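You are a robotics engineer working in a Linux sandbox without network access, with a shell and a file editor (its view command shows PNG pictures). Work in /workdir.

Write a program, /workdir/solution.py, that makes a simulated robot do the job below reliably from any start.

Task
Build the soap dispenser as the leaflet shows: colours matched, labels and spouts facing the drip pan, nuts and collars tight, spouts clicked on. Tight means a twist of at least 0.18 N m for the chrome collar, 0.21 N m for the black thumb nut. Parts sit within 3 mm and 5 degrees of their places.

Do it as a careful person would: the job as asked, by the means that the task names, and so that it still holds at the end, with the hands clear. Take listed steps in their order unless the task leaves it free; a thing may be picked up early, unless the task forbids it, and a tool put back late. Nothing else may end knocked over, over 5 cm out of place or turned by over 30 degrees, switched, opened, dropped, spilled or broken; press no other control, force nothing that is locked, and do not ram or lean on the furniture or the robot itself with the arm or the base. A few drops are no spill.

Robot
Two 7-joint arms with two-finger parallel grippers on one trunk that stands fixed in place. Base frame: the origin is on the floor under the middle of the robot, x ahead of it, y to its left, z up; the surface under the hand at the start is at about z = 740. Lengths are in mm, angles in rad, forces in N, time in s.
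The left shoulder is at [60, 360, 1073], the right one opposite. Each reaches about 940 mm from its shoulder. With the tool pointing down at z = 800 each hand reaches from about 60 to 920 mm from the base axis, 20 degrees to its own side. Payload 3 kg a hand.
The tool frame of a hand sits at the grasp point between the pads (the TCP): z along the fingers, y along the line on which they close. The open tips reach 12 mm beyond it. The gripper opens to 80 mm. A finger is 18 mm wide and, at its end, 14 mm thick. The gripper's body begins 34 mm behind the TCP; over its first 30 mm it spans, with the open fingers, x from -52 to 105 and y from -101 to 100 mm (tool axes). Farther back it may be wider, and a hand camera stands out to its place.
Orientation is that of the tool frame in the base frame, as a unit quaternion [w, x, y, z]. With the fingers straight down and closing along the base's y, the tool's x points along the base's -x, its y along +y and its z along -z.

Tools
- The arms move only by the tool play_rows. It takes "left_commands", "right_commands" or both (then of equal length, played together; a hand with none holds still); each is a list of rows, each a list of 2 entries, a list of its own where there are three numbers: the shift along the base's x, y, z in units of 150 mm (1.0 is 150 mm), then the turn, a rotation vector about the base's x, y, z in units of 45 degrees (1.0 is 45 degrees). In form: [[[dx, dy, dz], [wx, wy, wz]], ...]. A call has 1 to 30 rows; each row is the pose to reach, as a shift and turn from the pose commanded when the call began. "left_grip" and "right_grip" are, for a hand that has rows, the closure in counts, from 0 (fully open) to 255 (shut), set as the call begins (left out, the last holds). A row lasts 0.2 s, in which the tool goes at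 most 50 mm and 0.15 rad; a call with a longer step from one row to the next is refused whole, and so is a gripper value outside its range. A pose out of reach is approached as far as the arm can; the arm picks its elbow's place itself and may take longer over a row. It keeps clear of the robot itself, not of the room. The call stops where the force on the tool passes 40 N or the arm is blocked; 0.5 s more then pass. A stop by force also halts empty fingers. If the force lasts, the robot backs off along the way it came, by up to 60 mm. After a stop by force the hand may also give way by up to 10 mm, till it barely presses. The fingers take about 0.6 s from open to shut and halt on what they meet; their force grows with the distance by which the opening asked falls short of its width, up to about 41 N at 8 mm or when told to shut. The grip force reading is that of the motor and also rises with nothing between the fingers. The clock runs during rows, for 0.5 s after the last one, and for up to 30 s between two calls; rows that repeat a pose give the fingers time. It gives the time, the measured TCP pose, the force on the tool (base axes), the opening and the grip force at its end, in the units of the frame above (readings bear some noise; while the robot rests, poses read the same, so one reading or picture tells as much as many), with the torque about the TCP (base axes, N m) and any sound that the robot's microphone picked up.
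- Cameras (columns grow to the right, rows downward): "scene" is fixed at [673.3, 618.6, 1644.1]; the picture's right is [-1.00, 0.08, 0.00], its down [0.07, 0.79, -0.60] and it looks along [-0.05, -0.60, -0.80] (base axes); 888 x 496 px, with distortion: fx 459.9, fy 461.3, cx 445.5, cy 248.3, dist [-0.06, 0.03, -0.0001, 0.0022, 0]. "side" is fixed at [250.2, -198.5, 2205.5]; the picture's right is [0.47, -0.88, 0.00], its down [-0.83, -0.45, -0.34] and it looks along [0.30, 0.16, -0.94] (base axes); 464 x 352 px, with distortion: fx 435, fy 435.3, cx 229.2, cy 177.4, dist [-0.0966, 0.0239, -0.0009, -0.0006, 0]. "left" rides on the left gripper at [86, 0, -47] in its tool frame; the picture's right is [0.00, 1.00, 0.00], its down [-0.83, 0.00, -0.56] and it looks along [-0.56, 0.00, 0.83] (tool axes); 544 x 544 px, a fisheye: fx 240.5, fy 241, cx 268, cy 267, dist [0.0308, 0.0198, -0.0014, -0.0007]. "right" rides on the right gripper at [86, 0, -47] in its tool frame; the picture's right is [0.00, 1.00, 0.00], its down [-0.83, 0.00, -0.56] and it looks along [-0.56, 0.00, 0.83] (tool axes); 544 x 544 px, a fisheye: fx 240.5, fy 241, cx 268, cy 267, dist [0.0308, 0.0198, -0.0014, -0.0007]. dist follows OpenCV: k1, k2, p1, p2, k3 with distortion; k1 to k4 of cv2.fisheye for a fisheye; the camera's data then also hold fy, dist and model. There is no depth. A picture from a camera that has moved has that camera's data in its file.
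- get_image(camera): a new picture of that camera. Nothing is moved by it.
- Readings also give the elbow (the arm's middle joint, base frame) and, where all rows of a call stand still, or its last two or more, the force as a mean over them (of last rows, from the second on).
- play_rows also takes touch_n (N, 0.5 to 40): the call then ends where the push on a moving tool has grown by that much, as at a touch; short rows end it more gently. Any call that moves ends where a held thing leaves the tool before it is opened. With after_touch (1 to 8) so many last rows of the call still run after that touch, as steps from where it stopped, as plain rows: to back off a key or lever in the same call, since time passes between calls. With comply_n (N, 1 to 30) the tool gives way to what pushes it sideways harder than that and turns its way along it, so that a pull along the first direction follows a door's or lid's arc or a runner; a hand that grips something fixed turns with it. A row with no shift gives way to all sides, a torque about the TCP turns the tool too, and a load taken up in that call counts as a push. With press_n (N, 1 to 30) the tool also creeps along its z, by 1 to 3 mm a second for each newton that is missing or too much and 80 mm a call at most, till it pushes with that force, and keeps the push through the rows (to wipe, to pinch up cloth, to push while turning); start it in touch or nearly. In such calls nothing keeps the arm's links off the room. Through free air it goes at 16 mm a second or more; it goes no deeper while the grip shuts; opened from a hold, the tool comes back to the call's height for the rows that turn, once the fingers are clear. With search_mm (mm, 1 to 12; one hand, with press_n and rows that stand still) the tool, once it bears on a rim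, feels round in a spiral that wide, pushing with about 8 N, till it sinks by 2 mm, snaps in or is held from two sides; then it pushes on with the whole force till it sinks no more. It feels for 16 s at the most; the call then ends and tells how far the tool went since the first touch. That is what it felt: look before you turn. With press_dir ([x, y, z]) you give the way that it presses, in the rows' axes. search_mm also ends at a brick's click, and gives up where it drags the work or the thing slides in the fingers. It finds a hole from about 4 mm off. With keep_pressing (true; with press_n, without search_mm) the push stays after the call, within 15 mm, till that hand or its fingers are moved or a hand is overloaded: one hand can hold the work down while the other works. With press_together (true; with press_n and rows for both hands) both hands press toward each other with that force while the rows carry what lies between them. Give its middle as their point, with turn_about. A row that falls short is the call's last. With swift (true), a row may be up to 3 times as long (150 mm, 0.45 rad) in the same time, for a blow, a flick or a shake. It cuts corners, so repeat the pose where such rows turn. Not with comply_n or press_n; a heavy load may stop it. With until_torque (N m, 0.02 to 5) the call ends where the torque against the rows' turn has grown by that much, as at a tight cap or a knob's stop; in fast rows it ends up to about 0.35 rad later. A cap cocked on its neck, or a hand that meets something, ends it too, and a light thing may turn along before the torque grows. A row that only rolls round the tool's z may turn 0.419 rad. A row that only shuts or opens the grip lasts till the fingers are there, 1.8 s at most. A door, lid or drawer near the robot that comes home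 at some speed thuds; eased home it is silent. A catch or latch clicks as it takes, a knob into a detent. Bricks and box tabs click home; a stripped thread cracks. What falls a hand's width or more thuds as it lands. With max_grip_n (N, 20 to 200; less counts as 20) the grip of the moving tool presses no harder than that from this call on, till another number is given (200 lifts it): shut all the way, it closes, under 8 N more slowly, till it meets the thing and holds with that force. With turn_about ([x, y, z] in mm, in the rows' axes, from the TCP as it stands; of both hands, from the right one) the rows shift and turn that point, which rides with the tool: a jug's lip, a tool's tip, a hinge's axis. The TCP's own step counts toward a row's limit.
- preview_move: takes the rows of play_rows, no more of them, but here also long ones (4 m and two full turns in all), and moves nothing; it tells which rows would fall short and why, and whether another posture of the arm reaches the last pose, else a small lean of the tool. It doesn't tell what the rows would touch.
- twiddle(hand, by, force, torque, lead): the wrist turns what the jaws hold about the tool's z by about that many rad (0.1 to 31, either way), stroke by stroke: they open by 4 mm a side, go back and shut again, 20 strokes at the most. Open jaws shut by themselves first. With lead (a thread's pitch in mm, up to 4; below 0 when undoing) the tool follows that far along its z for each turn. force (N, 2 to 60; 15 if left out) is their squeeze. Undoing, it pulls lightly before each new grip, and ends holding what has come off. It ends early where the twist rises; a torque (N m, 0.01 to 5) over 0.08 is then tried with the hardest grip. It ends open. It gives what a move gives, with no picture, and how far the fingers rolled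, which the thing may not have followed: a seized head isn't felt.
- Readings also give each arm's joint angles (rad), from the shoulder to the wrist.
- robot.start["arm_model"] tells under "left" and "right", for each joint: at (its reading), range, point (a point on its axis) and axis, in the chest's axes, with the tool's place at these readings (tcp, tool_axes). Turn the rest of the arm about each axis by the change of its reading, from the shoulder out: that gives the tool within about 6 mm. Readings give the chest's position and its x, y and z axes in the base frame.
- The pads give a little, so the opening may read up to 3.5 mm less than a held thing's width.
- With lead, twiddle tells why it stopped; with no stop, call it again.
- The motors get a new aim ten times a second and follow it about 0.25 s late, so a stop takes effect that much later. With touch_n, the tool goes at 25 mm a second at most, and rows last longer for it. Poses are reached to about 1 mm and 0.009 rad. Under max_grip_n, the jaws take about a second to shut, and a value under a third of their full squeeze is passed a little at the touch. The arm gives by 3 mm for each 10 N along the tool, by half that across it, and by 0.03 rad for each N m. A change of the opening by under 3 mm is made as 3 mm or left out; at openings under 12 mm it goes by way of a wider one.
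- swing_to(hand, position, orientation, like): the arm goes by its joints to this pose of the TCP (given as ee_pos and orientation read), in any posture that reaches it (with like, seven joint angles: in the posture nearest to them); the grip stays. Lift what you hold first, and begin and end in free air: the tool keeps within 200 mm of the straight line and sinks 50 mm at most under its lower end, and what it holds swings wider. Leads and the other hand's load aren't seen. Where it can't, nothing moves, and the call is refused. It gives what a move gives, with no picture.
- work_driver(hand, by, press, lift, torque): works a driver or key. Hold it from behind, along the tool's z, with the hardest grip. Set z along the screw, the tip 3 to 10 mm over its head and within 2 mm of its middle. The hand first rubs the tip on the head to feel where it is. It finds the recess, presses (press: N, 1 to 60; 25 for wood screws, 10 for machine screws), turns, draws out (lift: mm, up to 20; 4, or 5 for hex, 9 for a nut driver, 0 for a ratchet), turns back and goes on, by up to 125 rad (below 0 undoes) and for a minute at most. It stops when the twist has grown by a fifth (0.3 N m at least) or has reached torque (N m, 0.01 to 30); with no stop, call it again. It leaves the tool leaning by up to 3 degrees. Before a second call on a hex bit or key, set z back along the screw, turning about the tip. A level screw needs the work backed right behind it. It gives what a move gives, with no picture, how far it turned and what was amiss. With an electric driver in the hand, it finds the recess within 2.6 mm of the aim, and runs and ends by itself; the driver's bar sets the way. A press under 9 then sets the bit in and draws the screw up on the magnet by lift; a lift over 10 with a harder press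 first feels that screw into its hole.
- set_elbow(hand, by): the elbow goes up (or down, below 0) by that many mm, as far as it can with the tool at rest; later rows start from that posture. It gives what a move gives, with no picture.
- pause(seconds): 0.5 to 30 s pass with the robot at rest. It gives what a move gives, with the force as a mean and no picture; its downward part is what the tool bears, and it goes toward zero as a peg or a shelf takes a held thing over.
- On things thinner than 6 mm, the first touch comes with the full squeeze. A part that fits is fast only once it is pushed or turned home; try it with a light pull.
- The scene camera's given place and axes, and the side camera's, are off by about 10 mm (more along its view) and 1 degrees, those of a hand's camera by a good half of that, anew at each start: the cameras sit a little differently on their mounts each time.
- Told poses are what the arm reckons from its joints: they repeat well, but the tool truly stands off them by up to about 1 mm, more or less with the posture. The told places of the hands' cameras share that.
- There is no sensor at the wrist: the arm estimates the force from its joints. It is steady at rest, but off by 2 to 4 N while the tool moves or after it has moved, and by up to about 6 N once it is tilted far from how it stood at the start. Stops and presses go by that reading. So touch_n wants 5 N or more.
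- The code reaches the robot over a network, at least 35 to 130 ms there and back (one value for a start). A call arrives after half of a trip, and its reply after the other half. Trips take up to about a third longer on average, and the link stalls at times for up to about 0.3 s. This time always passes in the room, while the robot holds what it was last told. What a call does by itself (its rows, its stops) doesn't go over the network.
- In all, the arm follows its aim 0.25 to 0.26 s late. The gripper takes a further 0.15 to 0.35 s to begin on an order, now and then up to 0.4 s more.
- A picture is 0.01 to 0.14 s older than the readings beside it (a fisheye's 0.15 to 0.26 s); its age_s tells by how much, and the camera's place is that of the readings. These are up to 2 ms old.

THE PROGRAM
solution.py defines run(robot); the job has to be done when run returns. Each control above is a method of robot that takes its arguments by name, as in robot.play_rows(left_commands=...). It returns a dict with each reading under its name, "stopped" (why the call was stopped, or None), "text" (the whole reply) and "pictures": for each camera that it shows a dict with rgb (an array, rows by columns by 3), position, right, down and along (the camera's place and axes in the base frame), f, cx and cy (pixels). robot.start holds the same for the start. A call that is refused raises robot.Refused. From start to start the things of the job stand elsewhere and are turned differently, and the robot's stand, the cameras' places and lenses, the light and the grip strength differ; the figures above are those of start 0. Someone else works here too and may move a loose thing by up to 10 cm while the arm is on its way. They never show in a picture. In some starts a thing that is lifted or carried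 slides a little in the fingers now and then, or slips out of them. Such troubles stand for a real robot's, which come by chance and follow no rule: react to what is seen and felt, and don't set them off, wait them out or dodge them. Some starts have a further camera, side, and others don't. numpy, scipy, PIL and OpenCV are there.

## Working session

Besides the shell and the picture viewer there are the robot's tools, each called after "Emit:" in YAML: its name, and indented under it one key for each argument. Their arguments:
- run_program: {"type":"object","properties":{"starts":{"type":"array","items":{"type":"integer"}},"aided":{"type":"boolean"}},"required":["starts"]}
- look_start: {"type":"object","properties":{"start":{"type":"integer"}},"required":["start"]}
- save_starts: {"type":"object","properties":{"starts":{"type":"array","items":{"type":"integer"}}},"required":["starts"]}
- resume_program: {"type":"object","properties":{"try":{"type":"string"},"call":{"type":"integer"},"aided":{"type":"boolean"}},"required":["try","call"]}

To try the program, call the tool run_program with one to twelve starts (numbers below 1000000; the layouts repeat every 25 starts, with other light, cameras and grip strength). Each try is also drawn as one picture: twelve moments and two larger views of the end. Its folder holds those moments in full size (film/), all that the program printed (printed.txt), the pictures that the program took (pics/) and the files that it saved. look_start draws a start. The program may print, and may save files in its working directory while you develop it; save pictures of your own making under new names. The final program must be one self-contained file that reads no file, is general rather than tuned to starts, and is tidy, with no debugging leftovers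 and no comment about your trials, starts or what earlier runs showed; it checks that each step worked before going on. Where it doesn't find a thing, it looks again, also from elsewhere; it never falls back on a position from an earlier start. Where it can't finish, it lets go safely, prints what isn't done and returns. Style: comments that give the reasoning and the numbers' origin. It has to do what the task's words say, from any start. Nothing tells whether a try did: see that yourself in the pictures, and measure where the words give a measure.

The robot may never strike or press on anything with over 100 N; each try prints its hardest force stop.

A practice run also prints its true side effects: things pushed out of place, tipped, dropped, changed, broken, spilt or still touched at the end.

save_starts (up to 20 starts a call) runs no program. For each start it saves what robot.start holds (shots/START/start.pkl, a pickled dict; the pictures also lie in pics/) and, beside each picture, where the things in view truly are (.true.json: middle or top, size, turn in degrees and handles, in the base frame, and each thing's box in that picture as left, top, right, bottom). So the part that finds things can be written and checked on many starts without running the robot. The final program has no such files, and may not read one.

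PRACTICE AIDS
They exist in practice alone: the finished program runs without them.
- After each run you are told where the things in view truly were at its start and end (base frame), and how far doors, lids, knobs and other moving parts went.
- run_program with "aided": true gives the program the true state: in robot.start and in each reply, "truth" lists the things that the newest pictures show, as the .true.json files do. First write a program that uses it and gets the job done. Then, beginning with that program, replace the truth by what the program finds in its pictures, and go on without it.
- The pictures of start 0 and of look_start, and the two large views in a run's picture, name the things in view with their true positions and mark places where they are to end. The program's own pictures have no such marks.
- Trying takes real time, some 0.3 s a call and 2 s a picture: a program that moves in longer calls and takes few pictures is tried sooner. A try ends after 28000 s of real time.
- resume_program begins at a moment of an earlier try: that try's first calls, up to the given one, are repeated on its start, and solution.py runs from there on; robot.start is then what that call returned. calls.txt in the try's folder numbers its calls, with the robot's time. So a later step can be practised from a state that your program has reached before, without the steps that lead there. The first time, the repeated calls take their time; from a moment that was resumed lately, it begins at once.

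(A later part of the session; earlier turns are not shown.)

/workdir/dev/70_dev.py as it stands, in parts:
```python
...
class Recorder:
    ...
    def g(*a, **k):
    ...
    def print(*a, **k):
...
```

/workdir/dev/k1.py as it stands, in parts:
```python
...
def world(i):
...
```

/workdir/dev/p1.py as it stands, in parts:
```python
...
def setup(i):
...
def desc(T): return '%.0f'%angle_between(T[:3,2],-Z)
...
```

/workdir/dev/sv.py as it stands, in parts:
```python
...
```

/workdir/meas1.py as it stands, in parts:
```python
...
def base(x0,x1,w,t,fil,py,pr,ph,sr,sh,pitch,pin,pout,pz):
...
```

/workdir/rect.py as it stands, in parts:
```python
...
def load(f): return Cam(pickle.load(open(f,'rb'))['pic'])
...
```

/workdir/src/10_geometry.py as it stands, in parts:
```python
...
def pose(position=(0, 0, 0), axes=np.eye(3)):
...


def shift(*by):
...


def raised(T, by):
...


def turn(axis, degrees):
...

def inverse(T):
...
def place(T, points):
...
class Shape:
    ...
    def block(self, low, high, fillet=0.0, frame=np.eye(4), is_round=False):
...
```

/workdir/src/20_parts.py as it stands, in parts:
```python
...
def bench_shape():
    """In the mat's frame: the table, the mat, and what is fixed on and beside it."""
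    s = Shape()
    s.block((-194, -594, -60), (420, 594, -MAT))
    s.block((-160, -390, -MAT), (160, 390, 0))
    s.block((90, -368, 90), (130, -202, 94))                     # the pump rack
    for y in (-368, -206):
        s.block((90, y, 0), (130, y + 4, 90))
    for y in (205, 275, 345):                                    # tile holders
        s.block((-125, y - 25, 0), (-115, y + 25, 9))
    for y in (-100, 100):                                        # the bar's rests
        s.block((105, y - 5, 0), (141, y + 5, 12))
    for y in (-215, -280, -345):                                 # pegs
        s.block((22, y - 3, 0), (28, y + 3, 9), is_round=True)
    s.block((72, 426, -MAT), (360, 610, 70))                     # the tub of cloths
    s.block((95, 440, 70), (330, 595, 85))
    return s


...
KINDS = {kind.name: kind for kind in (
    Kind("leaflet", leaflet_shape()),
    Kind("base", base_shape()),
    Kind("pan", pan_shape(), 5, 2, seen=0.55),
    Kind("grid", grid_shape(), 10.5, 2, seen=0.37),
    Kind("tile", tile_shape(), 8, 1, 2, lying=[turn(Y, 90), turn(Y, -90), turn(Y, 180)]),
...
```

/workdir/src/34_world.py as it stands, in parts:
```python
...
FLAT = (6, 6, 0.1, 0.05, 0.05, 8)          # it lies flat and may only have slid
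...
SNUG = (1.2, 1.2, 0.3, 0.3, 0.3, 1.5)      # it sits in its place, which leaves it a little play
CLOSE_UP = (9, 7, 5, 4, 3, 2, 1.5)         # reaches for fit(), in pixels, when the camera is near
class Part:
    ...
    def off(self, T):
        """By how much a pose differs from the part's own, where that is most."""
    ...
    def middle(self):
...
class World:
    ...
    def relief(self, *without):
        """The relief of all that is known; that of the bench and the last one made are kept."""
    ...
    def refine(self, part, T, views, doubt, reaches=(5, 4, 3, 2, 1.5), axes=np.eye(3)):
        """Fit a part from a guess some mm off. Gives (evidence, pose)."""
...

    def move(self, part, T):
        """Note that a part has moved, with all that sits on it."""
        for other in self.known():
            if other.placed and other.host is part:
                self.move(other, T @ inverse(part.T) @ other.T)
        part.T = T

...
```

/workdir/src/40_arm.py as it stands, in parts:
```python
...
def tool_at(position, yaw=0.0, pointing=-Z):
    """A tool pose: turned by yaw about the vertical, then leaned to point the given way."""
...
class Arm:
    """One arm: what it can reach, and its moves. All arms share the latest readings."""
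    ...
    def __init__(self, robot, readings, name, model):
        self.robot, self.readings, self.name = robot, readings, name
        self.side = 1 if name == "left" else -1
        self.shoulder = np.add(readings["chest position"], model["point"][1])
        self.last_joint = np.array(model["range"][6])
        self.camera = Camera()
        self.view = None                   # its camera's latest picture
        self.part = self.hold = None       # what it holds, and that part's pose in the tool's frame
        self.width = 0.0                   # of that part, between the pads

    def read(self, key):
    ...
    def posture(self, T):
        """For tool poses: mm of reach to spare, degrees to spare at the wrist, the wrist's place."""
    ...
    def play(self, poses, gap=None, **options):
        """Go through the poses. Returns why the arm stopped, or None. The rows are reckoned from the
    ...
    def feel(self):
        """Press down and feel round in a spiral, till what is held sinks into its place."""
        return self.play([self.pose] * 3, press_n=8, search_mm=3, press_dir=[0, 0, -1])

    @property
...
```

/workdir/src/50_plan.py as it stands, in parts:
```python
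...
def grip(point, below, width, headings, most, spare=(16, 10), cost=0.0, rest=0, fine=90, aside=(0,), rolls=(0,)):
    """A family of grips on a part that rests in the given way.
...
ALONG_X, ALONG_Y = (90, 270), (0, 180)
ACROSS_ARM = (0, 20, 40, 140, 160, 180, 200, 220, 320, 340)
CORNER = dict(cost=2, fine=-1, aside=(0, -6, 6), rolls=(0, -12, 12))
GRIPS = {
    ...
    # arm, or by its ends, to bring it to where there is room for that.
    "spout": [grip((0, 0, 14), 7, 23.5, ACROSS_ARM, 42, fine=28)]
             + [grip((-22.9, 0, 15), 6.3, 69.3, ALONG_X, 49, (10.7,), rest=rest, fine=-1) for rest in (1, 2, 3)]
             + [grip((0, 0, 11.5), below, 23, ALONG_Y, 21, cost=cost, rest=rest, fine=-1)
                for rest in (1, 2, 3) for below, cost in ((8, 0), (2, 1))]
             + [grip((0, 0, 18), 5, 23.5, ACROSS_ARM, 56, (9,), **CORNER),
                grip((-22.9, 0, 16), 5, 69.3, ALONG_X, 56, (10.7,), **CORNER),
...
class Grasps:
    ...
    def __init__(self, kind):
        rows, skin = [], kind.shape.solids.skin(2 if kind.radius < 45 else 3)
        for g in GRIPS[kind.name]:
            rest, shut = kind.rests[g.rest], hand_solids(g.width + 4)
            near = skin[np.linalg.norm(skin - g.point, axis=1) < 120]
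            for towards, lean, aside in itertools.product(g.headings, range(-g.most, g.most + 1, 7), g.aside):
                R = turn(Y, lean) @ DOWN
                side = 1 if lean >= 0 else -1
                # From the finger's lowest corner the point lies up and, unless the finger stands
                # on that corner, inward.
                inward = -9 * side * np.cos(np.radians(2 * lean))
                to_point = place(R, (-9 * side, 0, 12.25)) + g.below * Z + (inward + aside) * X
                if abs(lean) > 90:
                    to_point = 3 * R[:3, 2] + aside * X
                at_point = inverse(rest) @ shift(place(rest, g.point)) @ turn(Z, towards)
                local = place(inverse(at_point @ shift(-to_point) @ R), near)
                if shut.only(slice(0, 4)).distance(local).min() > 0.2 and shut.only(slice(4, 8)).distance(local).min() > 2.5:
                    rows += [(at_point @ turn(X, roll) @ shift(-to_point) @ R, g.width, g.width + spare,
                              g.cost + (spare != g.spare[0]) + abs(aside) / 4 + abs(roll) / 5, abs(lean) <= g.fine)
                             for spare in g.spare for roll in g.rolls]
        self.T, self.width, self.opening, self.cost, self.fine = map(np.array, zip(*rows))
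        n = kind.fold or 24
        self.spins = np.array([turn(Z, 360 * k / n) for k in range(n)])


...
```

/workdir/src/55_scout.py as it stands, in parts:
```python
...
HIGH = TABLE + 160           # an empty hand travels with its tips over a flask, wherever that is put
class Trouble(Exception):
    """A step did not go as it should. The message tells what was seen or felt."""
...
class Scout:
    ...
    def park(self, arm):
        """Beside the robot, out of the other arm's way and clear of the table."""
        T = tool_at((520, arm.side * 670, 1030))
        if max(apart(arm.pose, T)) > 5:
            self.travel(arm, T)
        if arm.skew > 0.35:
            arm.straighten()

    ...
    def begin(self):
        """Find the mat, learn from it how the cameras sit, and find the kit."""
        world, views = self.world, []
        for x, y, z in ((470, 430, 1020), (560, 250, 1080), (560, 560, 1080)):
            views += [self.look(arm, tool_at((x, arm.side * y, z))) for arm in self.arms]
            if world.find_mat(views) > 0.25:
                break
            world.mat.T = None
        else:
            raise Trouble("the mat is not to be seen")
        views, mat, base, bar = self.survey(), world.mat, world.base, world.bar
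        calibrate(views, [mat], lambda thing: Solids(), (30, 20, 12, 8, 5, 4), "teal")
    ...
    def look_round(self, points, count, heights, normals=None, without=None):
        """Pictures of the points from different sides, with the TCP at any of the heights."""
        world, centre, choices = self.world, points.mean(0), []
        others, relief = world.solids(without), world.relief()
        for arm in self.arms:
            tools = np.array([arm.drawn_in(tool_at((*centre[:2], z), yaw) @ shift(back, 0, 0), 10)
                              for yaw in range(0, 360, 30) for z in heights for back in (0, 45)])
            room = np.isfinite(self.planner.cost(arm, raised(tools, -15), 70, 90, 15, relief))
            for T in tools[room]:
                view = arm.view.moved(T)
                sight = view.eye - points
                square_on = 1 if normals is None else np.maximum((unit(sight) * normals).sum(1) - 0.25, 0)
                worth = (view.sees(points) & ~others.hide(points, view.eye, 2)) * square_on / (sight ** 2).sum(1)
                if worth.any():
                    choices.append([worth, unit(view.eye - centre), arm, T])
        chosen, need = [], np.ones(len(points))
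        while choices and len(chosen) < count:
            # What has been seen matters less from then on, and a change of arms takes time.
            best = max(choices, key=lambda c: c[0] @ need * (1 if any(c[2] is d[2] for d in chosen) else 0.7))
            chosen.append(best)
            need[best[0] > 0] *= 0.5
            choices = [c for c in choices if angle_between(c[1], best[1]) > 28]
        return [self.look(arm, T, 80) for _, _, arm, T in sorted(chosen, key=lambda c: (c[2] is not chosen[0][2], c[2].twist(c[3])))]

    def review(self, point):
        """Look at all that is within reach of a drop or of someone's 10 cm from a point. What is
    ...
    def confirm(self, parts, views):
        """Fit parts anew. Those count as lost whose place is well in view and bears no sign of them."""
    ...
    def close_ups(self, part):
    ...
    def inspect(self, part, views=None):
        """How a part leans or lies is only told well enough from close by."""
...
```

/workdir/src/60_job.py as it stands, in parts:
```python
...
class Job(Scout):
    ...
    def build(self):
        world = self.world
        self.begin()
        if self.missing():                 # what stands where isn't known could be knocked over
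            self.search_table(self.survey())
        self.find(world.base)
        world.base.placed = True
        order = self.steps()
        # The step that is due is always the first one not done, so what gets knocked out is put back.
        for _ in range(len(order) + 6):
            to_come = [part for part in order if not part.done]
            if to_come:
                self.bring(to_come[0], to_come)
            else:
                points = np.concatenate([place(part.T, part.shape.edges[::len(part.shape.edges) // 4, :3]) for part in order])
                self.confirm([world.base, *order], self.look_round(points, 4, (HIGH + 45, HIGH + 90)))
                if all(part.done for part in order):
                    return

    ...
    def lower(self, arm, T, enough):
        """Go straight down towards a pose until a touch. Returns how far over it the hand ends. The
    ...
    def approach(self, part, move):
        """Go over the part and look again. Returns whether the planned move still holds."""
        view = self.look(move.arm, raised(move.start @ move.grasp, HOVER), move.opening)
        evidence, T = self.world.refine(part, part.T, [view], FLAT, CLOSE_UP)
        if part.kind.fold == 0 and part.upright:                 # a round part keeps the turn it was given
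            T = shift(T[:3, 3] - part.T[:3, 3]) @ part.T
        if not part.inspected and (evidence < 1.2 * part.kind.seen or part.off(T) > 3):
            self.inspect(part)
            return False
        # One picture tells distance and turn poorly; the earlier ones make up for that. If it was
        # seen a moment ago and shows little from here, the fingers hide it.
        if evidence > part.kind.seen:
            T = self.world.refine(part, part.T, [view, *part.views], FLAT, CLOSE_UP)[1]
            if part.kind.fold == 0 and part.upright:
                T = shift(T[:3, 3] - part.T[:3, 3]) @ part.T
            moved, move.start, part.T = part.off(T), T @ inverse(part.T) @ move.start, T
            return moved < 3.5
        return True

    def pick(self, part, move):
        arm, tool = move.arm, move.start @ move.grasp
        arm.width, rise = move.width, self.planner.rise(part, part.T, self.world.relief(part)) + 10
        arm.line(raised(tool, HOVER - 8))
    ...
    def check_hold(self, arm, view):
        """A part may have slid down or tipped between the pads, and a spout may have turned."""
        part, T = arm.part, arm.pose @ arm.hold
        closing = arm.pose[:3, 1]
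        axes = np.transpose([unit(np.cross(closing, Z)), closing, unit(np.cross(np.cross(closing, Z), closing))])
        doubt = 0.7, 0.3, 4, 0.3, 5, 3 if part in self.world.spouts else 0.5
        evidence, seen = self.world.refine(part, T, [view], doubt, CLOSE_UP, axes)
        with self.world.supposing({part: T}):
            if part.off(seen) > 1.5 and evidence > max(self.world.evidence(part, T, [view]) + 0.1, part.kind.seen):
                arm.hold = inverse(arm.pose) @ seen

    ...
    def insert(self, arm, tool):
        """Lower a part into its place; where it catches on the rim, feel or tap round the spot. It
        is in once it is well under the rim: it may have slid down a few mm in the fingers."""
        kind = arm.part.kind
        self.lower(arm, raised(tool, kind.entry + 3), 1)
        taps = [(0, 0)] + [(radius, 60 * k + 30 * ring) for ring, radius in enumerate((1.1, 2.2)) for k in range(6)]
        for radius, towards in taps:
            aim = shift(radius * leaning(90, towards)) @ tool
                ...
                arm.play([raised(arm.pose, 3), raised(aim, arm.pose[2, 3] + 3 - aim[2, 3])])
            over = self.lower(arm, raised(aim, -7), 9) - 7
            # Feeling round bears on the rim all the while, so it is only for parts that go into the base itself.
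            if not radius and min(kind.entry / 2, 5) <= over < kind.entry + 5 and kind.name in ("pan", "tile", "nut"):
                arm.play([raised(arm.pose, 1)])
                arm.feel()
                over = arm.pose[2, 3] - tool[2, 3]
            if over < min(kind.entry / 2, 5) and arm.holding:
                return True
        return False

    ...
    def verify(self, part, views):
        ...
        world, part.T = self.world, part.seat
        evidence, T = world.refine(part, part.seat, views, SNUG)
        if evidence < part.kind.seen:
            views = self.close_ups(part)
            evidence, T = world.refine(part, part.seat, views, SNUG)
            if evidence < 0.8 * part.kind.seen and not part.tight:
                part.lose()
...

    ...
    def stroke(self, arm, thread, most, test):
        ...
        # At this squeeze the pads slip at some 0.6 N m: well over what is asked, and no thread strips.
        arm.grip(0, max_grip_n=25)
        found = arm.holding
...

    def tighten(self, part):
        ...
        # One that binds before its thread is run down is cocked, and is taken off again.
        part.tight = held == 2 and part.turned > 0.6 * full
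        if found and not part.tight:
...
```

```bash
cd /workdir && cat dev/fake.py dev/fall.sh dev/env.py dev/r8.py
```

```text
# kinematic stand-in: checks row limits, code paths and clearances; no vision
import sys,os; os.chdir('/workdir')
exec(open('/workdir/dev/env.py').read().replace('[1-5]*','[1-6]*'))
class Fake:
    class Refused(Exception): pass
    def __init__(s,i):
        s.start=pickle.load(open(f'shots/{i}/start.pkl','rb')); s.rd={k:v for k,v in s.start.items() if k.startswith(('left','right'))}; s.t=0; s.n=0; s.worst=(1e3,); s.turned=0; s.rng=np.random.default_rng(i)
    def play_rows(s,**k):
        h='left' if 'left_commands' in k else 'right'; arm=s.job.arms[h=='right']; A=arm.told; prev=A; rows=k[h+'_commands']; assert len(rows)<=30; s.n+=1; s.t+=.6+.2*len(rows); stopped=None; heard=''
        fr=sys._getframe(2); names=[]
        frames=[]
        while fr: names.append(fr.f_code.co_name); frames.append(fr); fr=fr.f_back
        gap=s.rd[h+'_finger_gap']
        if h+'_grip' in k: gap=80*(1-k[h+'_grip']/255); gap=arm.width-.5 if gap<1 else gap; s.t+=.5*(len(rows)==1)
        w=s.job.world; sol=w.solids() if w.mat.T is not None and 'travel' in names else None
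        for d,r in rows:
            T=pose(A[:3,3]+150*np.array(d),screw(np.r_[0,0,0,np.array(r)*np.pi/4])[:3,:3]@A[:3,:3]); mm,dg=apart(prev,T)
            if mm>50 or dg>(24 if 'tighten' in names and 'travel' not in names else 8.59): print('STEP',mm,dg,names[:4])
            l,g,_=arm.posture(T)
            if (l<2 or g<10) and w.mat.T is not None: print('REACH %.1f %.1f'%(l,g),T[:3,3].round(),names[:4]); break
            if sol is not None:
                P=place(T,hand_solids(gap).skin(12))
                if arm.part: P=np.r_[P,place(T@arm.hold,arm.part.kind.skin[::7])]
                s.worst=min(s.worst,(float(round(sol.distance(P).min(),1)),s.n,names[2:4]))
            prev=T
        if 'touch_n' in k and 'lower' in names and ('set_down' in names or 'insert' in names) and fr_enough(sys._getframe(2))>5: T=raised(T,7); stopped='touch'
        if 'snap' in names: heard='snap'
        if names[1]=='rake' and 'touch_n' in k:
            p=[f.f_locals['part'] for f in frames if f.f_code.co_name=='rake'][0]; a,b=(place(S@arm.hold,(0,0,-90))[:2] for S in (A,T)); c=p.T[:2,3]+s.rng.normal(0,1.5,2)
            for u in np.linspace(0,1,80):
                q=a+(b-a)*u; d=c-q
                if np.linalg.norm(d)<14.25: c=q+unit(.6*unit(d)+.4*unit(d+.0*(b-a)))*14.25
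            p.T=about(np.r_[c,0],turn(Z,s.rng.normal(0,15)))@shift(*(c-p.T[:2,3]),0)@p.T; s.ev.append('rake*(%.0f,%.0f)'%(c[0],c[1]-w.base.T[1,3]))
        j=list(s.rd[h+'_joint angles']); 
        if 'tighten' in names and k.get(h+'_grip',255)<250 and 'travel' not in names:
            p=[f.f_locals['part'] for f in frames if f.f_code.co_name=='tighten'][0]; th=THREADS[p.kind.name]
            if p.turned>360*th.sink/th.pitch-200: j[6]-=arm.side*.012
        q=Rotation.from_matrix(T[:3,:3]).as_quat(); s.rd.update({h+'_ee_pos':list(T[:3,3]),h+'_orientation':[q[3],*q[:3]],h+'_finger_gap':gap,h+'_joint angles':j,h+'_finger_force':20 if gap<79 else 0})
        return dict(s.rd,stopped=stopped,heard=heard)
def fr_enough(f): return f.f_locals.get('enough',0)
src=open('dev/p1.py').read(); exec(src[src.index('def desc'):src.index('def sim')])
def go(i):
    r=Fake(i); j=Job(r); r.job=j; w=j.world; c=pickle.load(open('dev/cal.pkl','rb'))[i]; rng=np.random.default_rng(i); t0=time.time(); ev=r.ev=[]
    def begin():
        w.mat.T=c['mat']
        for p,T in zip(w.parts,pickle.load(open(f'dev/w{i}.pkl','rb'))): p.T=T
        for f in w.flasks: f.T=f.T@turn(Z,90*rng.integers(4))
        for p in w.parts: p.faces=None
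    def look(arm,T=None,gap=None):
        if T is not None: j.park(j.arms[arm is j.arms[0]]); j.travel(arm,T,gap,rest=2)
        r.t+=.3
    globals()['log']=lambda *a:None; j.look_round=lambda *a,**k:[]; j.begin=begin; j.look=look; w.refine=lambda p,T,*a:(1,T); w.evidence=lambda *a:1; j.inspect=lambda p,v=None:setattr(p,'inspected',True); w.refine_base=lambda v:(1,w.base.T); w.label_shares=lambda *a:np.array([[0,1.]]*4); j.confirm=lambda *a:None
    pk=j.pick
    def pick(p,m): ev.append(p.kind.name[:3]+m.arm.name[0].upper()*1+'' +('' if m.final else '*')); pk(p,m)
    j.pick=pick
    def find(p):
        if p.T is None: p.T=p.last; globals()['G']=j.planner.grasps; print(i,p.name,why(w,j.planner,p,p.seat),[(q.name,q.middle.round()) for q in w.loose(p) if q.solids.distance(p.middle[None])[0]<200]); raise KeyError
    j.find=find
    if os.environ.get('V'):
        pl=j.planner.plan
        def plan(p,goal,aside=False,away=()):
            m=pl(p,goal,aside,away); print('plan',p.name,p.middle.round(),aside,m and (m.arm.name,desc(m.start@m.grasp),desc(m.to@m.grasp),m.final,m.to[:3,3].round(),round(m.cost,1))); return m
        j.planner.plan=plan
    try: j.build()
    except KeyError: pass
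    except Trouble as e: print('STOP',e)
    print(i,'t %.0f calls %d cpu %.0f'%(r.t,r.n,time.time()-t0),r.worst,' '.join(e for e in ev if '*' in e),flush=True)
if __name__=='__main__':
    for a in sys.argv[1:]: go(int(a))
export OMP_NUM_THREADS=1; cd /workdir; (python dev/fake.py $(seq 0 12) > v/o1.txt 2>&1 & python dev/fake.py $(seq 13 24) > v/o2.txt 2>&1; wait); cat v/o1.txt v/o2.txt | cut -c1-260
import sys,time,pickle,glob,types
sys.path[:0]=['/workdir','/workdir/dev']
for f in sorted(glob.glob('/workdir/src/[1-5]*.py')): exec(compile(open(f).read(),f,'exec'))
from sv import survey
cv2.setNumThreads(1); np.set_printoptions(precision=2,suppress=True,linewidth=160)
def load_views(i):
    d=survey(i); cams={'left':Camera(),'right':Camera()}
    return d,cams,[View(v['pic'],cams[v['hand']],v['pose'],v['gap']) for v in d['views']]
def overlay(v,items,scale=4,pad=12,gamma=.7,others=Solids(),box=None):
    pts=[v.contour(sh,T,others)[1] for sh,T in items]; uv=np.concatenate(pts)
    if not len(uv): return np.zeros((10,10,3),np.uint8)
    lo=np.maximum(uv.min(0)-pad,0).astype(int); hi=np.minimum(uv.max(0)+pad,543).astype(int)
    if box is not None: lo,hi=np.array(box[:2]),np.array(box[2:])
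    if scale>20: scale=scale/max(hi-lo)
    im=(255*np.clip(v.image[lo[1]:hi[1],lo[0]:hi[0],::-1]/255,0,1)**gamma).astype(np.uint8); im=cv2.resize(im,None,fx=scale,fy=scale,interpolation=cv2.INTER_CUBIC)
    for p in uv: cv2.circle(im,tuple((((p-lo+.5)*scale-.5)*16).astype(int)),13,(0,0,255),-1,cv2.LINE_AA,4)
    return im
def mosaic(ims,W=1600):
    rows=[];cur=[]
    for i in ims:
        i=i[:,:W]
        if sum(c.shape[1]+3 for c in cur)+i.shape[1]>W and cur: rows.append(cur);cur=[]
        cur.append(i)
    rows.append(cur); out=[]
    for r in rows:
        h=max(i.shape[0] for i in r); x=np.hstack([cv2.copyMakeBorder(i,0,h-i.shape[0]+3,0,3,0) for i in r]); out.append(cv2.copyMakeBorder(x,0,0,0,max(0,W+3-x.shape[1]),0)[:,:W+3])
    return np.vstack(out)
def label(im,t):
    im=np.ascontiguousarray(im); cv2.putText(im,str(t),(3,13),0,.42,(0,0,0),3); cv2.putText(im,str(t),(3,13),0,.42,(0,255,255),1); return im
def ortho(views,z,x0,x1,y0,y1,step=1.,power=3):
    xs=np.arange(x1,x0,-step); ys=np.arange(y1,y0,-step); P=np.stack([*np.meshgrid(xs,ys,indexing='ij'),np.full((len(xs),len(ys)),z)],-1)
    acc=0;W=1e-30
    for v in views:
        c=P[::6,::6]; m=cv2.resize(v.sees(c.reshape(-1,3),5).reshape(c.shape[:2]).astype(np.float32),P.shape[1::-1])>.99
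        d=P-v.eye; r=np.linalg.norm(d,axis=-1); w=(m*(-d[...,2]/r*200/r).clip(0)**power)[...,None]
        acc=acc+w*sample(v.image,v.project(P)); W=W+w
    return (255*np.clip(acc/W/255,0,1)**.8).astype(np.uint8)[...,::-1]
def calibrated(i):
    d,cams,V=load_views(i); c=pickle.load(open('/workdir/dev/cal.pkl','rb'))[i]
    for h in cams: cams[h].mount,cams[h].drift=c['mount'][h],c['drift'][h]
    for v,e in zip(V,d['views']): v.hand=hand_solids(e['gap']).only(slice(0,5)).at(v.camera.drift@e['pose'])
    return d,c,V
import sys; exec(open('/workdir/dev/rec.py').read())
# r8 run pic pic ... : raw pictures side by side
R=Replay(sys.argv[1]); pics=[k for k,c in enumerate(R.d['calls']) if c[0]=='get_image']
ims=[list(R.reply(pics[int(n)])['pictures'].values())[0]['rgb'] for n in sys.argv[2:]]
while len(ims)%3: ims.append(ims[0]*0)
cv2.imwrite('v/a.png',np.vstack([np.hstack(ims[i:i+3]) for i in range(0,len(ims),3)])[...,::-1])
```

```bash
cd /workdir && cp -r src /tmp/src_019 && cat > /tmp/e1.py <<'EOF'
import sys; sys.path.insert(0,'dev'); from sub import sub
# wall and parking
sub(20, '''    s.block((95, 440, 70), (330, 595, 85))
''', '''    s.block((95, 440, 70), (330, 595, 85))
    s.block((-600, -700, -60), (-165, -605, 600))                # the wall to the robot's right
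''')
sub(55, '''        """Beside the robot, out of the other arm's way and clear of the table."""
        T = tool_at((520, arm.side * 670, 1030))
''', '''        """Out of the other arm's way, and clear of the table and the wall."""
        T = tool_at((470, arm.side * 430, 1020))
        if self.world.mat.T is not None:
            T = tool_at((520, 670 if arm.side > 0 else self.world.mat.T[1, 3] - 470, 1030))
''')
sub(55, "(560, 250, 1080), (560, 560, 1080))", "(560, 250, 1080), (620, 400, 1080))")
sub(55, '''        chosen, need = [], np.ones(len(points))
''', '''        if not choices:
            raise Trouble("no camera can get a view of it")
        chosen, need = [], np.ones(len(points))
''')
sub(60, '''                points = np.concatenate([place(part.T, part.shape.edges[::len(part.shape.edges) // 4, :3]) for part in order])
                self.confirm([world.base, *order], self.look_round(points, 4, (HIGH + 45, HIGH + 90)))
''', '''                self.review(world.base.middle)
''')
# approach
sub(60, '''        evidence, T = self.world.refine(part, part.T, [view], FLAT, CLOSE_UP)
        if part.kind.fold == 0 and part.upright:                 # a round part keeps the turn it was given
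            T = shift(T[:3, 3] - part.T[:3, 3]) @ part.T
        if not part.inspected and (evidence < 1.2 * part.kind.seen or part.off(T) > 3):
            self.inspect(part)
            return False
        # One picture tells distance and turn poorly; the earlier ones make up for that. If it was
        # seen a moment ago and shows little from here, the fingers hide it.
        if evidence > part.kind.seen:
            T = self.world.refine(part, part.T, [view, *part.views], FLAT, CLOSE_UP)[1]
            if part.kind.fold == 0 and part.upright:
                T = shift(T[:3, 3] - part.T[:3, 3]) @ part.T
            moved, move.start, part.T = part.off(T), T @ inverse(part.T) @ move.start, T
            return moved < 3.5
        return True
''', '''        # One picture tells distance and turn poorly; the earlier ones make up for that.
        T = self.world.refine(part, part.T, [view, *part.views], FLAT, CLOSE_UP)[1]
        if part.kind.fold == 0 and part.upright:                 # a round part keeps the turn it was given
            T = shift(T[:3, 3] - part.T[:3, 3]) @ part.T
        evidence, moved = self.world.evidence(part, T, [view]), part.off(T)
        if not part.inspected and (evidence < 1.2 * part.kind.seen or moved > 3):
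            self.inspect(part)
            return False
        if evidence < part.kind.seen:      # it was seen from close by a moment ago: the fingers hide it
            return True
        move.start, part.T = T @ inverse(part.T) @ move.start, T
        return moved < 3.5
''')
# spout yaw
sub(34, '''    def move(self, part, T):
''', '''    def refine_swivelled(self, part, T, *arguments):
        """The same for a part that was in hand. A spout may have swivelled on its round body by more
        than one fit can follow its thin arm."""
        turns = range(-9, 10, 3) if part in self.spouts else (0,)
        return max((self.refine(part, T @ turn(Z, degrees), *arguments) for degrees in turns), key=lambda result: result[0])

    def move(self, part, T):
''')
sub(60, '''        doubt = 0.7, 0.3, 4, 0.3, 5, 3 if part in self.world.spouts else 0.5
        evidence, seen = self.world.refine(part, T, [view], doubt, CLOSE_UP, axes)
''', '''        evidence, seen = self.world.refine_swivelled(part, T, [view], (0.7, 0.3, 4, 0.3, 5, 0.5), CLOSE_UP, axes)
''')
sub(60, '''        evidence, T = world.refine(part, part.seat, views, SNUG)
        if evidence < part.kind.seen:
            views = self.close_ups(part)
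            evidence, T = world.refine(part, part.seat, views, SNUG)
''', '''        evidence, T = world.refine_swivelled(part, part.seat, views, SNUG)
        if evidence < part.kind.seen:
            views = self.close_ups(part)
            evidence, T = world.refine_swivelled(part, part.seat, views, SNUG)
''')
# nut insertion
sub(60, '''            over = self.lower(arm, raised(aim, -7), 9) - 7
            # Feeling round bears on the rim all the while, so it is only for parts that go into the base itself.
            if not radius and min(kind.entry / 2, 5) <= over < kind.entry + 5 and kind.name in ("pan", "tile", "nut"):
                arm.play([raised(arm.pose, 1)])
                arm.feel()
                over = arm.pose[2, 3] - tool[2, 3]
            if over < min(kind.entry / 2, 5) and arm.holding:
''', '''            over, allowed = self.lower(arm, raised(aim, -7), 9) - 7, min(kind.entry / 2, 5)
            # Feeling round bears on the rim all the while, so it is only for parts that go into the base itself.
            if not radius and allowed <= over < kind.entry + 5 and kind.name in ("pan", "tile", "nut"):
                arm.play([raised(arm.pose, 1)])
                if arm.feel():
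                    allowed = kind.entry - 1
                over = arm.pose[2, 3] - tool[2, 3]
            if over < allowed and arm.holding:
''')
sub(40, '''        """Press down and feel round in a spiral, till what is held sinks into its place."""
        return self.play([self.pose] * 3, press_n=8, search_mm=3, press_dir=[0, 0, -1])
''', '''        """Press down and feel round in a spiral. Returns whether what is held sank into its place."""
        return "sank" in (self.play([self.pose] * 3, press_n=8, search_mm=3, press_dir=[0, 0, -1]) or "")
''')
sub(60, "max_grip_n=25)", "max_grip_n=30)")
sub(60, "part.turned > 0.6 * full", "part.turned > 0.8 * full")
# grips
sub(50, '''ACROSS_ARM = (0, 20, 40, 140, 160, 180, 200, 220, 320, 340)
''', '''ACROSS_ARM = (0, 20, 160, 180, 200, 340)
ASKEW = (40, 140, 220, 320)                # a pad then pushes the spout's arm round by some degrees
''')
sub(50, '''    "spout": [grip((0, 0, 14), 7, 23.5, ACROSS_ARM, 42, fine=28)]
             + [grip((-22.9, 0, 15), 6.3, 69.3, ALONG_X, 49, (10.7,), rest=rest, fine=-1) for rest in (1, 2, 3)]
''', '''    "spout": [grip((0, 0, 14), 7, 23.5, ACROSS_ARM, 42, fine=28), grip((0, 0, 14), 7, 23.5, ASKEW, 42, cost=1, fine=-1)]
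             + [grip((-22.9, y, 15), below, 69.3, ALONG_X, 28, (10.7,), rest=rest, fine=-1)
                for rest, y, below in ((1, -4.8, 3.2), (2, 4.8, 3.2), (3, 0, 7))]
''')
sub(50, "grip((0, 0, 18), 5, 23.5, ACROSS_ARM, 56, (9,), **CORNER)", "grip((0, 0, 18), 5, 23.5, ACROSS_ARM + ASKEW, 56, (9,), **CORNER)")
sub(50, '''                # From the finger's lowest corner the point lies up and, unless the finger stands
                # on that corner, inward.
                inward = -9 * side * np.cos(np.radians(2 * lean))
''', '''                # The point lies over the finger's lowest corner, in the middle of the pad's width at that height.
                inward = -side * np.clip(g.below / np.tan(np.radians(2 * abs(lean) + 1e-6)), -9, 9)
''')
EOF
python /tmp/e1.py && cat > /tmp/t.py <<'EOF'
exec(open('/workdir/dev/env.py').read())
k=KINDS['spout']
for r in (1,2,3):
    print(r, place(k.rests[r], [(-22.9,-4.8,15),(-22.9,4.8,15),(-22.9,0,15),(-57.5,0,15.1),(0,0,11.5)]).round(1).tolist())
EOF
python /tmp/t.py; cat dev/p1.py | head -40
```

```text
1 [[-22.0, -15.0, 3.8], [-23.3, -15.0, 13.3], [-22.7, -15.0, 8.6], [-56.9, -15.1, 3.8], [-0.0, -11.5, 11.8]]
2 [[-23.3, 15.0, 13.3], [-22.0, 15.0, 3.8], [-22.7, 15.0, 8.6], [-56.9, 15.1, 3.8], [-0.0, 11.5, 11.8]]
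3 [[-22.9, 4.8, 8.0], [-22.9, -4.8, 8.0], [-22.9, -0.0, 8.0], [-57.5, -0.0, 7.9], [0.0, -0.0, 11.5]]
exec(open('/workdir/dev/env.py').read())
start=pickle.load(open('shots/0/start.pkl','rb'))
def setup(i):
    c=pickle.load(open('/workdir/dev/cal.pkl','rb'))[i]; w=World(); w.mat.T=c['mat']
    for p,T in zip(w.parts,pickle.load(open(f'dev/w{i}.pkl','rb'))): p.T=T
    arms=[Arm(None,start,h,start['arm_model'][h]) for h in('left','right')]
    return w,Planner(w,arms)
def desc(T): return '%.0f'%angle_between(T[:3,2],-Z)
def why(w,P,p,goal):
    g=G[p.kind]; rel=w.relief(p); o=''
    for nm,T,want in(('take',p.T,np.ones(len(g.T),bool)),('put',goal,g.fine)):
        c,_=P.ways(g,(T@g.spins)[:,None],85,rel,want,nm=='put')
        if np.isfinite(c).any(): o+=' %s ok'%nm; continue
        tools=((T@g.spins)[:,None]@g.T[want]).reshape(-1,4,4); wd=np.tile(g.width[want],len(g.spins)); op=np.tile(g.opening[want],len(g.spins)); best=None
        for arm in P.arms:
            k=np.flatnonzero(arm.reaches(tools)&(tools[:,2,2]<-.45))
            if not len(k): continue
            pts=P.hand_points(arm,tools[k],wd[k],op[k]); d=np.concatenate([pts[:,:P.fingers,2]-rel.at(pts[:,:P.fingers],2)-.1,pts[:,P.fingers:,2]-rel.at(pts[:,P.fingers:],4)-3],1); j=d.min(1).argmax(); q=pts[j,d[j].argmin()]
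            near=min(w.known(p),key=lambda x:x.solids.distance(q[None])[0]); dn=near.solids.distance(q[None])[0]
            r=(d[j].min(),arm.name[0],desc(tools[k[j]]),'fing' if d[j].argmin()<P.fingers else 'body' if d[j].argmin()<len(P.points) else 'wrist',near.name if dn<12 else 'bench',q.round())
            if best is None or r[0]>best[0]: best=r
        o+=' %s at %s t%.0f %s'%(nm,p.middle.round(),angle_between(p.T[:3,2],Z),'unreachable' if best is None else '%.1f %s %s %s %s %s'%best)
    return o+'\n'
def sim(i,verbose=False):
    w,P=setup(i); B=w.base; P.grasps=G; rng=np.random.default_rng(i); t0=time.time(); out=[]; n=0
    for f in w.flasks: f.T=f.T@turn(Z,90*rng.integers(4))
    def do(p,goal,mat=False):
        nonlocal n
        s=''
        for k in range(5):
            t=time.time(); m=P.plan(p,goal,mat); t=time.time()-t
            if m is None: s+='NONE'+why(w,P,p,goal); break
            s+='%s%s>%s%s%s '%(m.arm.name[0],desc(m.start@m.grasp),desc(m.to@m.grasp),'' if m.final else '@%d,%d'%(m.to[0,3],m.to[1,3]-B.T[1,3]),'(%.0fs)'%t if t>3 else ''); n+=1
            p.T=m.to
            if not m.final:
                rest=p.kind.nearest_rest(m.to); R=m.to@inverse(rest); p.T=about(p.middle,swing(R[:3,2],Z))@p.T; p.T=raised(p.T,748-place(p.T,p.kind.skin)[:,2].min())
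            if m.final or mat: break
        if 'NONE' in s and not mat: p.T=goal
        if verbose or 'NONE' in s or k>1 or (m.cost>9 and not mat) or 's)' in s: out.append((p.tone or '')[:1]+p.kind.name[:3]+':'+s)
    do(w.pan,B.T@shift(-70,0,0)); do(w.grid,w.pan.T@shift(0,0,4))
```

```bash
cd /workdir && sed -i 's/; j.confirm=lambda \*a:None/; j.confirm=j.review=lambda *a:None/' dev/fake.py && time bash dev/fall.sh
```

```text
0 t 966 calls 467 cpu 35 (9.2, 31, ['fit_in', 'advance']) barR* flaL* colL* spoR* spoL*
1 t 920 calls 453 cpu 30 (9.2, 31, ['fit_in', 'advance']) barR* flaL* colR* spoR*
2 t 939 calls 457 cpu 31 (9.0, 441, ['fit_in', 'advance']) barR* colL* colL* spoR*
bar: no hand can get at it
3 bar  take ok put ok
 []
3 t 111 calls 58 cpu 6 (9.2, 30, ['fit_in', 'advance']) 
4 t 996 calls 488 cpu 33 (9.2, 31, ['fit_in', 'advance']) barR* flaL* nutL* colL* colL* spoR* spoR*
5 t 934 calls 456 cpu 35 (9.2, 31, ['fit_in', 'advance']) barR* flaL* colL* spoR*
6 t 954 calls 466 cpu 36 (9.2, 30, ['fit_in', 'advance']) barR* flaL* flaL* nutR* colL*
bar: no hand can get at it
7 bar  take at [871. -10. 762.] t0 unreachable put ok
 []
7 t 247 calls 124 cpu 31 (9.2, 31, ['fit_in', 'advance']) flaL* flaR* flaL*
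8 t 996 calls 485 cpu 36 (7.8, 270, ['advance', 'bring']) barR* flaL* flaL* rake*(804,-223) rake*(789,-241) colL* spoR* spoR*
bar: no hand can get at it
9 bar  take at [871. -10. 762.] t0 unreachable put ok
 []
9 t 195 calls 94 cpu 13 (9.2, 31, ['fit_in', 'advance']) 
bar: no hand can get at it
10 bar  take at [871.  -9. 762.] t0 unreachable put ok
 [('orange spout', array([ 790., -217.,  760.]))]
10 t 203 calls 102 cpu 16 (9.2, 31, ['fit_in', 'advance']) flaL*
11 t 968 calls 478 cpu 35 (7.1, 258, ['advance', 'bring']) panL* barR* rake*(786,-226) colR* spoR* spoR* spoR*
12 t 973 calls 476 cpu 39 (9.2, 40, ['fit_in', 'advance']) griR* barR* flaL* flaL* colL* spoR*
bar: no hand can get at it
13 bar  take at [871. -10. 763.] t0 unreachable put ok
 []
13 t 196 calls 102 cpu 15 (9.2, 31, ['fit_in', 'advance']) flaL*
bar: no hand can get at it
14 bar  take ok put ok
 [('purple flask', array([865., 133., 804.]))]
14 t 136 calls 69 cpu 10 (8.6, 52, ['fit_in', 'advance']) flaL*
15 t 943 calls 461 cpu 31 (8.4, 41, ['fit_in', 'advance']) barR* flaL* nutL* nutL* spoR*
16 t 978 calls 477 cpu 33 (9.2, 31, ['fit_in', 'advance']) barR* flaL* nutL* colL* spoR* spoR*
17 t 897 calls 441 cpu 29 (9.1, 425, ['fit_in', 'advance']) barR* flaL* nutL*
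18 t 953 calls 471 cpu 33 (8.6, 255, ['advance', 'bring']) barR* nutL* rake*(795,-237) rake*(775,-225) colL* colL* spoR*
19 t 967 calls 465 cpu 32 (8.0, 439, ['fit_in', 'advance']) barR* nutL* colL* colL* spoR*
20 t 860 calls 429 cpu 28 (9.2, 30, ['fit_in', 'advance']) barL* spoR*
21 t 992 calls 485 cpu 35 (9.2, 31, ['fit_in', 'advance']) barR* flaL* nutL* rake*(808,-201) rake*(800,-226) colL* colL* spoR*
22 t 912 calls 451 cpu 32 (6.3, 446, ['fit_in', 'advance']) barL* flaL* nutR* spoR*
23 t 970 calls 476 cpu 33 (9.2, 31, ['fit_in', 'advance']) barR* flaL* flaL* nutL* colL* spoR*
bar: no hand can get at it
24 bar  take at [872. -10. 762.] t0 unreachable put ok
 []
24 t 207 calls 104 cpu 15 (9.2, 31, ['fit_in', 'advance']) spoR*
real	6m15.843s
user	11m30.774s
sys	0m6.012s
```

```bash
cd /workdir && cat > /tmp/e2.py <<'EOF'
import sys; sys.path.insert(0,'dev'); from sub import sub
sub(50, '''                # The point lies over the finger's lowest corner, in the middle of the pad's width at that height.
                inward = -side * np.clip(g.below / np.tan(np.radians(2 * abs(lean) + 1e-6)), -9, 9)
''', '''                # From the finger's lowest corner the point lies up and, unless the finger stands
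                # on that corner, inward.
                inward = -g.inward * side * np.cos(np.radians(2 * lean))
''')
sub(50, "fine=90, aside=(0,), rolls=(0,)):", "fine=90, inward=9, aside=(0,), rolls=(0,)):")
sub(50, "69.3, ALONG_X, 28, (10.7,), rest=rest, fine=-1)", "69.3, ALONG_X, 28, (10.7,), rest=rest, fine=-1, inward=5.5)")
EOF
python /tmp/e2.py; cat > /tmp/t.py <<'EOF'
import os; os.chdir('/workdir')
s=open('dev/p1.py').read(); exec(s[:s.index('def why')])
for i in range(25):
    w,P=setup(i); st=pickle.load(open(f'shots/{i}/start.pkl','rb')); P.arms=[Arm(None,st,h,st['arm_model'][h]) for h in('left','right')]
    if i: P.grasps=G
    g,take,start=P.take(w.bar,w.relief(w.bar)); G=P.grasps; o=[]
    for a,k in np.argwhere(np.isfinite(take)):
        T=start[a,k]@g.T[k]; o.append((round(float(P.arms[a].posture(raised(T,65))[0]),1),round(float(P.arms[a].posture(T)[0]),1),'lr'[a],desc(T),float(g.width[k]),round(float(take[a,k]),1)))
    print(i,w.bar.middle.round(1),np.round(st['chest position']),len(o),sorted(o,key=lambda r:-r[1])[:2])
EOF
python /tmp/t.py
```

```text
0 [871.3 -59.6 762.5] [  -0.   -0. 1073.] 4 [(33.8, 22.5, 'r', '28', 46.0, 7.3), (33.3, 21.8, 'r', '28', 46.0, 7.3)]Traceback (most recent call last):
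  File "/tmp/t.py", line 4, in <module>
    w,P=setup(i); st=pickle.load(open(f'shots/{i}/start.pkl','rb')); P.arms=[Arm(None,st,h,st['arm_model'][h]) for h in('left','right')]
        ~~~~~^^^
  File "<string>", line 6, in setup
IndexError: only integers, slices (`:`), ellipsis (`...`), numpy.newaxis (`None`) and integer or boolean arrays are valid indices
```

```bash
cd /workdir && sed -i 's/    w,P=setup(i);/    w,P=setup(i);/; s/for i in range(25):/for i in range(25):/' /tmp/t.py && python - <<'EOF'
s=open('/tmp/t.py').read().replace("g,take,start=P.take","g,take,stt=P.take").replace("T=start[a,k]","T=stt[a,k]"); open('/tmp/t.py','w').write(s)
EOF
python /tmp/t.py
```

```text
0 [871.3 -59.6 762.5] [  -0.   -0. 1073.] 4 [(33.8, 22.5, 'r', '28', 46.0, 7.3), (33.3, 21.8, 'r', '28', 46.0, 7.3)]
1 [870.4 -60.8 762.5] [  -0.   -0. 1073.] 4 [(34.8, 23.5, 'r', '28', 46.0, 7.3), (34.3, 22.7, 'r', '28', 46.0, 7.3)]
2 [870.9 -60.  762.5] [  -0.   -0. 1073.] 4 [(34.3, 23.0, 'r', '28', 46.0, 7.3), (33.8, 22.2, 'r', '28', 46.0, 7.3)]
3 [871.2 -59.7 762.5] [   0.    0. 1073.] 4 [(34.2, 22.9, 'r', '28', 46.0, 7.3), (33.8, 22.2, 'r', '28', 46.0, 7.3)]
4 [871.2 -60.2 762.5] [  -0.   -0. 1073.] 4 [(34.1, 22.8, 'r', '28', 46.0, 7.3), (33.7, 22.1, 'r', '28', 46.0, 7.3)]
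5 [871.7 -59.8 762.5] [   0.   -0. 1073.] 4 [(33.6, 22.4, 'r', '28', 46.0, 7.3), (33.2, 21.6, 'r', '28', 46.0, 7.3)]
6 [871.6 -59.9 762.5] [   0.   -0. 1073.] 4 [(33.7, 22.5, 'r', '28', 46.0, 7.3), (33.3, 21.7, 'r', '28', 46.0, 7.3)]
7 [871.1  -9.7 762.5] [  -0.    0. 1073.] 2 [(16.0, 5.1, 'r', '28', 46.0, 8.0), (15.6, 4.4, 'r', '28', 46.0, 8.0)]
8 [871.5 -59.8 762.5] [  -0.    0. 1073.] 4 [(33.9, 22.6, 'r', '28', 46.0, 7.3), (33.4, 21.8, 'r', '28', 46.0, 7.3)]
9 [871.   -9.8 762.5] [  -0.   -0. 1073.] 2 [(16.0, 5.1, 'r', '28', 46.0, 8.0), (15.6, 4.4, 'r', '28', 46.0, 8.0)]
10 [871.5  -9.  762.5] [   0.   -0. 1073.] 2 [(15.4, 4.5, 'r', '28', 46.0, 8.0), (15.0, 3.8, 'r', '28', 46.0, 8.1)]
11 [871.1 -59.  762.5] [   0.    0. 1073.] 4 [(34.0, 22.7, 'r', '28', 46.0, 7.3), (33.5, 22.0, 'r', '28', 46.0, 7.3)]
12 [ 871.3 -109.1  762.5] [   0.    0. 1073.] 10 [(49.1, 37.4, 'r', '28', 46.0, 7.3), (48.6, 36.7, 'r', '28', 46.0, 7.3)]
13 [871.1 -10.  762.5] [   0.    0. 1073.] 2 [(16.2, 5.3, 'r', '28', 46.0, 8.0), (15.8, 4.6, 'r', '28', 46.0, 8.0)]
14 [870.7 -59.8 762.5] [   0.   -0. 1073.] 4 [(34.5, 23.2, 'r', '28', 46.0, 7.3), (34.1, 22.5, 'r', '28', 46.0, 7.3)]
15 [ 870.8 -109.9  762.5] [   0.    0. 1073.] 10 [(49.9, 38.3, 'r', '28', 46.0, 7.3), (49.5, 37.5, 'r', '28', 46.0, 7.3)]
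16 [871.4 -60.9 762.5] [  -0.    0. 1073.] 4 [(34.2, 22.9, 'r', '28', 46.0, 7.3), (33.8, 22.2, 'r', '28', 46.0, 7.3)]
17 [870.7 -59.8 762.5] [   0.   -0. 1073.] 4 [(34.6, 23.3, 'r', '28', 46.0, 7.3), (34.2, 22.6, 'r', '28', 46.0, 7.3)]
18 [ 870.9 -110.4  762.5] [   0.   -0. 1073.] 10 [(49.8, 38.1, 'r', '28', 46.0, 7.3), (49.3, 37.4, 'r', '28', 46.0, 7.3)]
19 [ 871.5 -159.4  762.5] [  -0.    0. 1073.] 12 [(61.2, 49.3, 'r', '28', 46.0, 7.4), (60.8, 48.5, 'r', '28', 46.0, 7.4)]
20 [871.4  39.6 762.5] [   0.   -0. 1073.] 2 [(27.1, 15.9, 'l', '28', 46.0, 7.3), (26.7, 15.2, 'l', '28', 46.0, 7.3)]
21 [871.6 -59.6 762.5] [  -0.   -0. 1073.] 4 [(33.6, 22.3, 'r', '28', 46.0, 7.3), (33.2, 21.6, 'r', '28', 46.0, 7.3)]
22 [870.7  39.9 762.5] [   0.   -0. 1073.] 2 [(27.8, 16.6, 'l', '28', 46.0, 7.3), (27.3, 15.9, 'l', '28', 46.0, 7.3)]
23 [872.1 -59.8 762.5] [  -0.    0. 1073.] 4 [(33.3, 22.0, 'r', '28', 46.0, 7.3), (32.9, 21.3, 'r', '28', 46.0, 7.3)]
24 [871.8 -10.  762.5] [  -0.    0. 1073.] 2 [(15.3, 4.4, 'r', '28', 46.0, 8.0), (14.9, 3.7, 'r', '28', 46.0, 8.1)]
```

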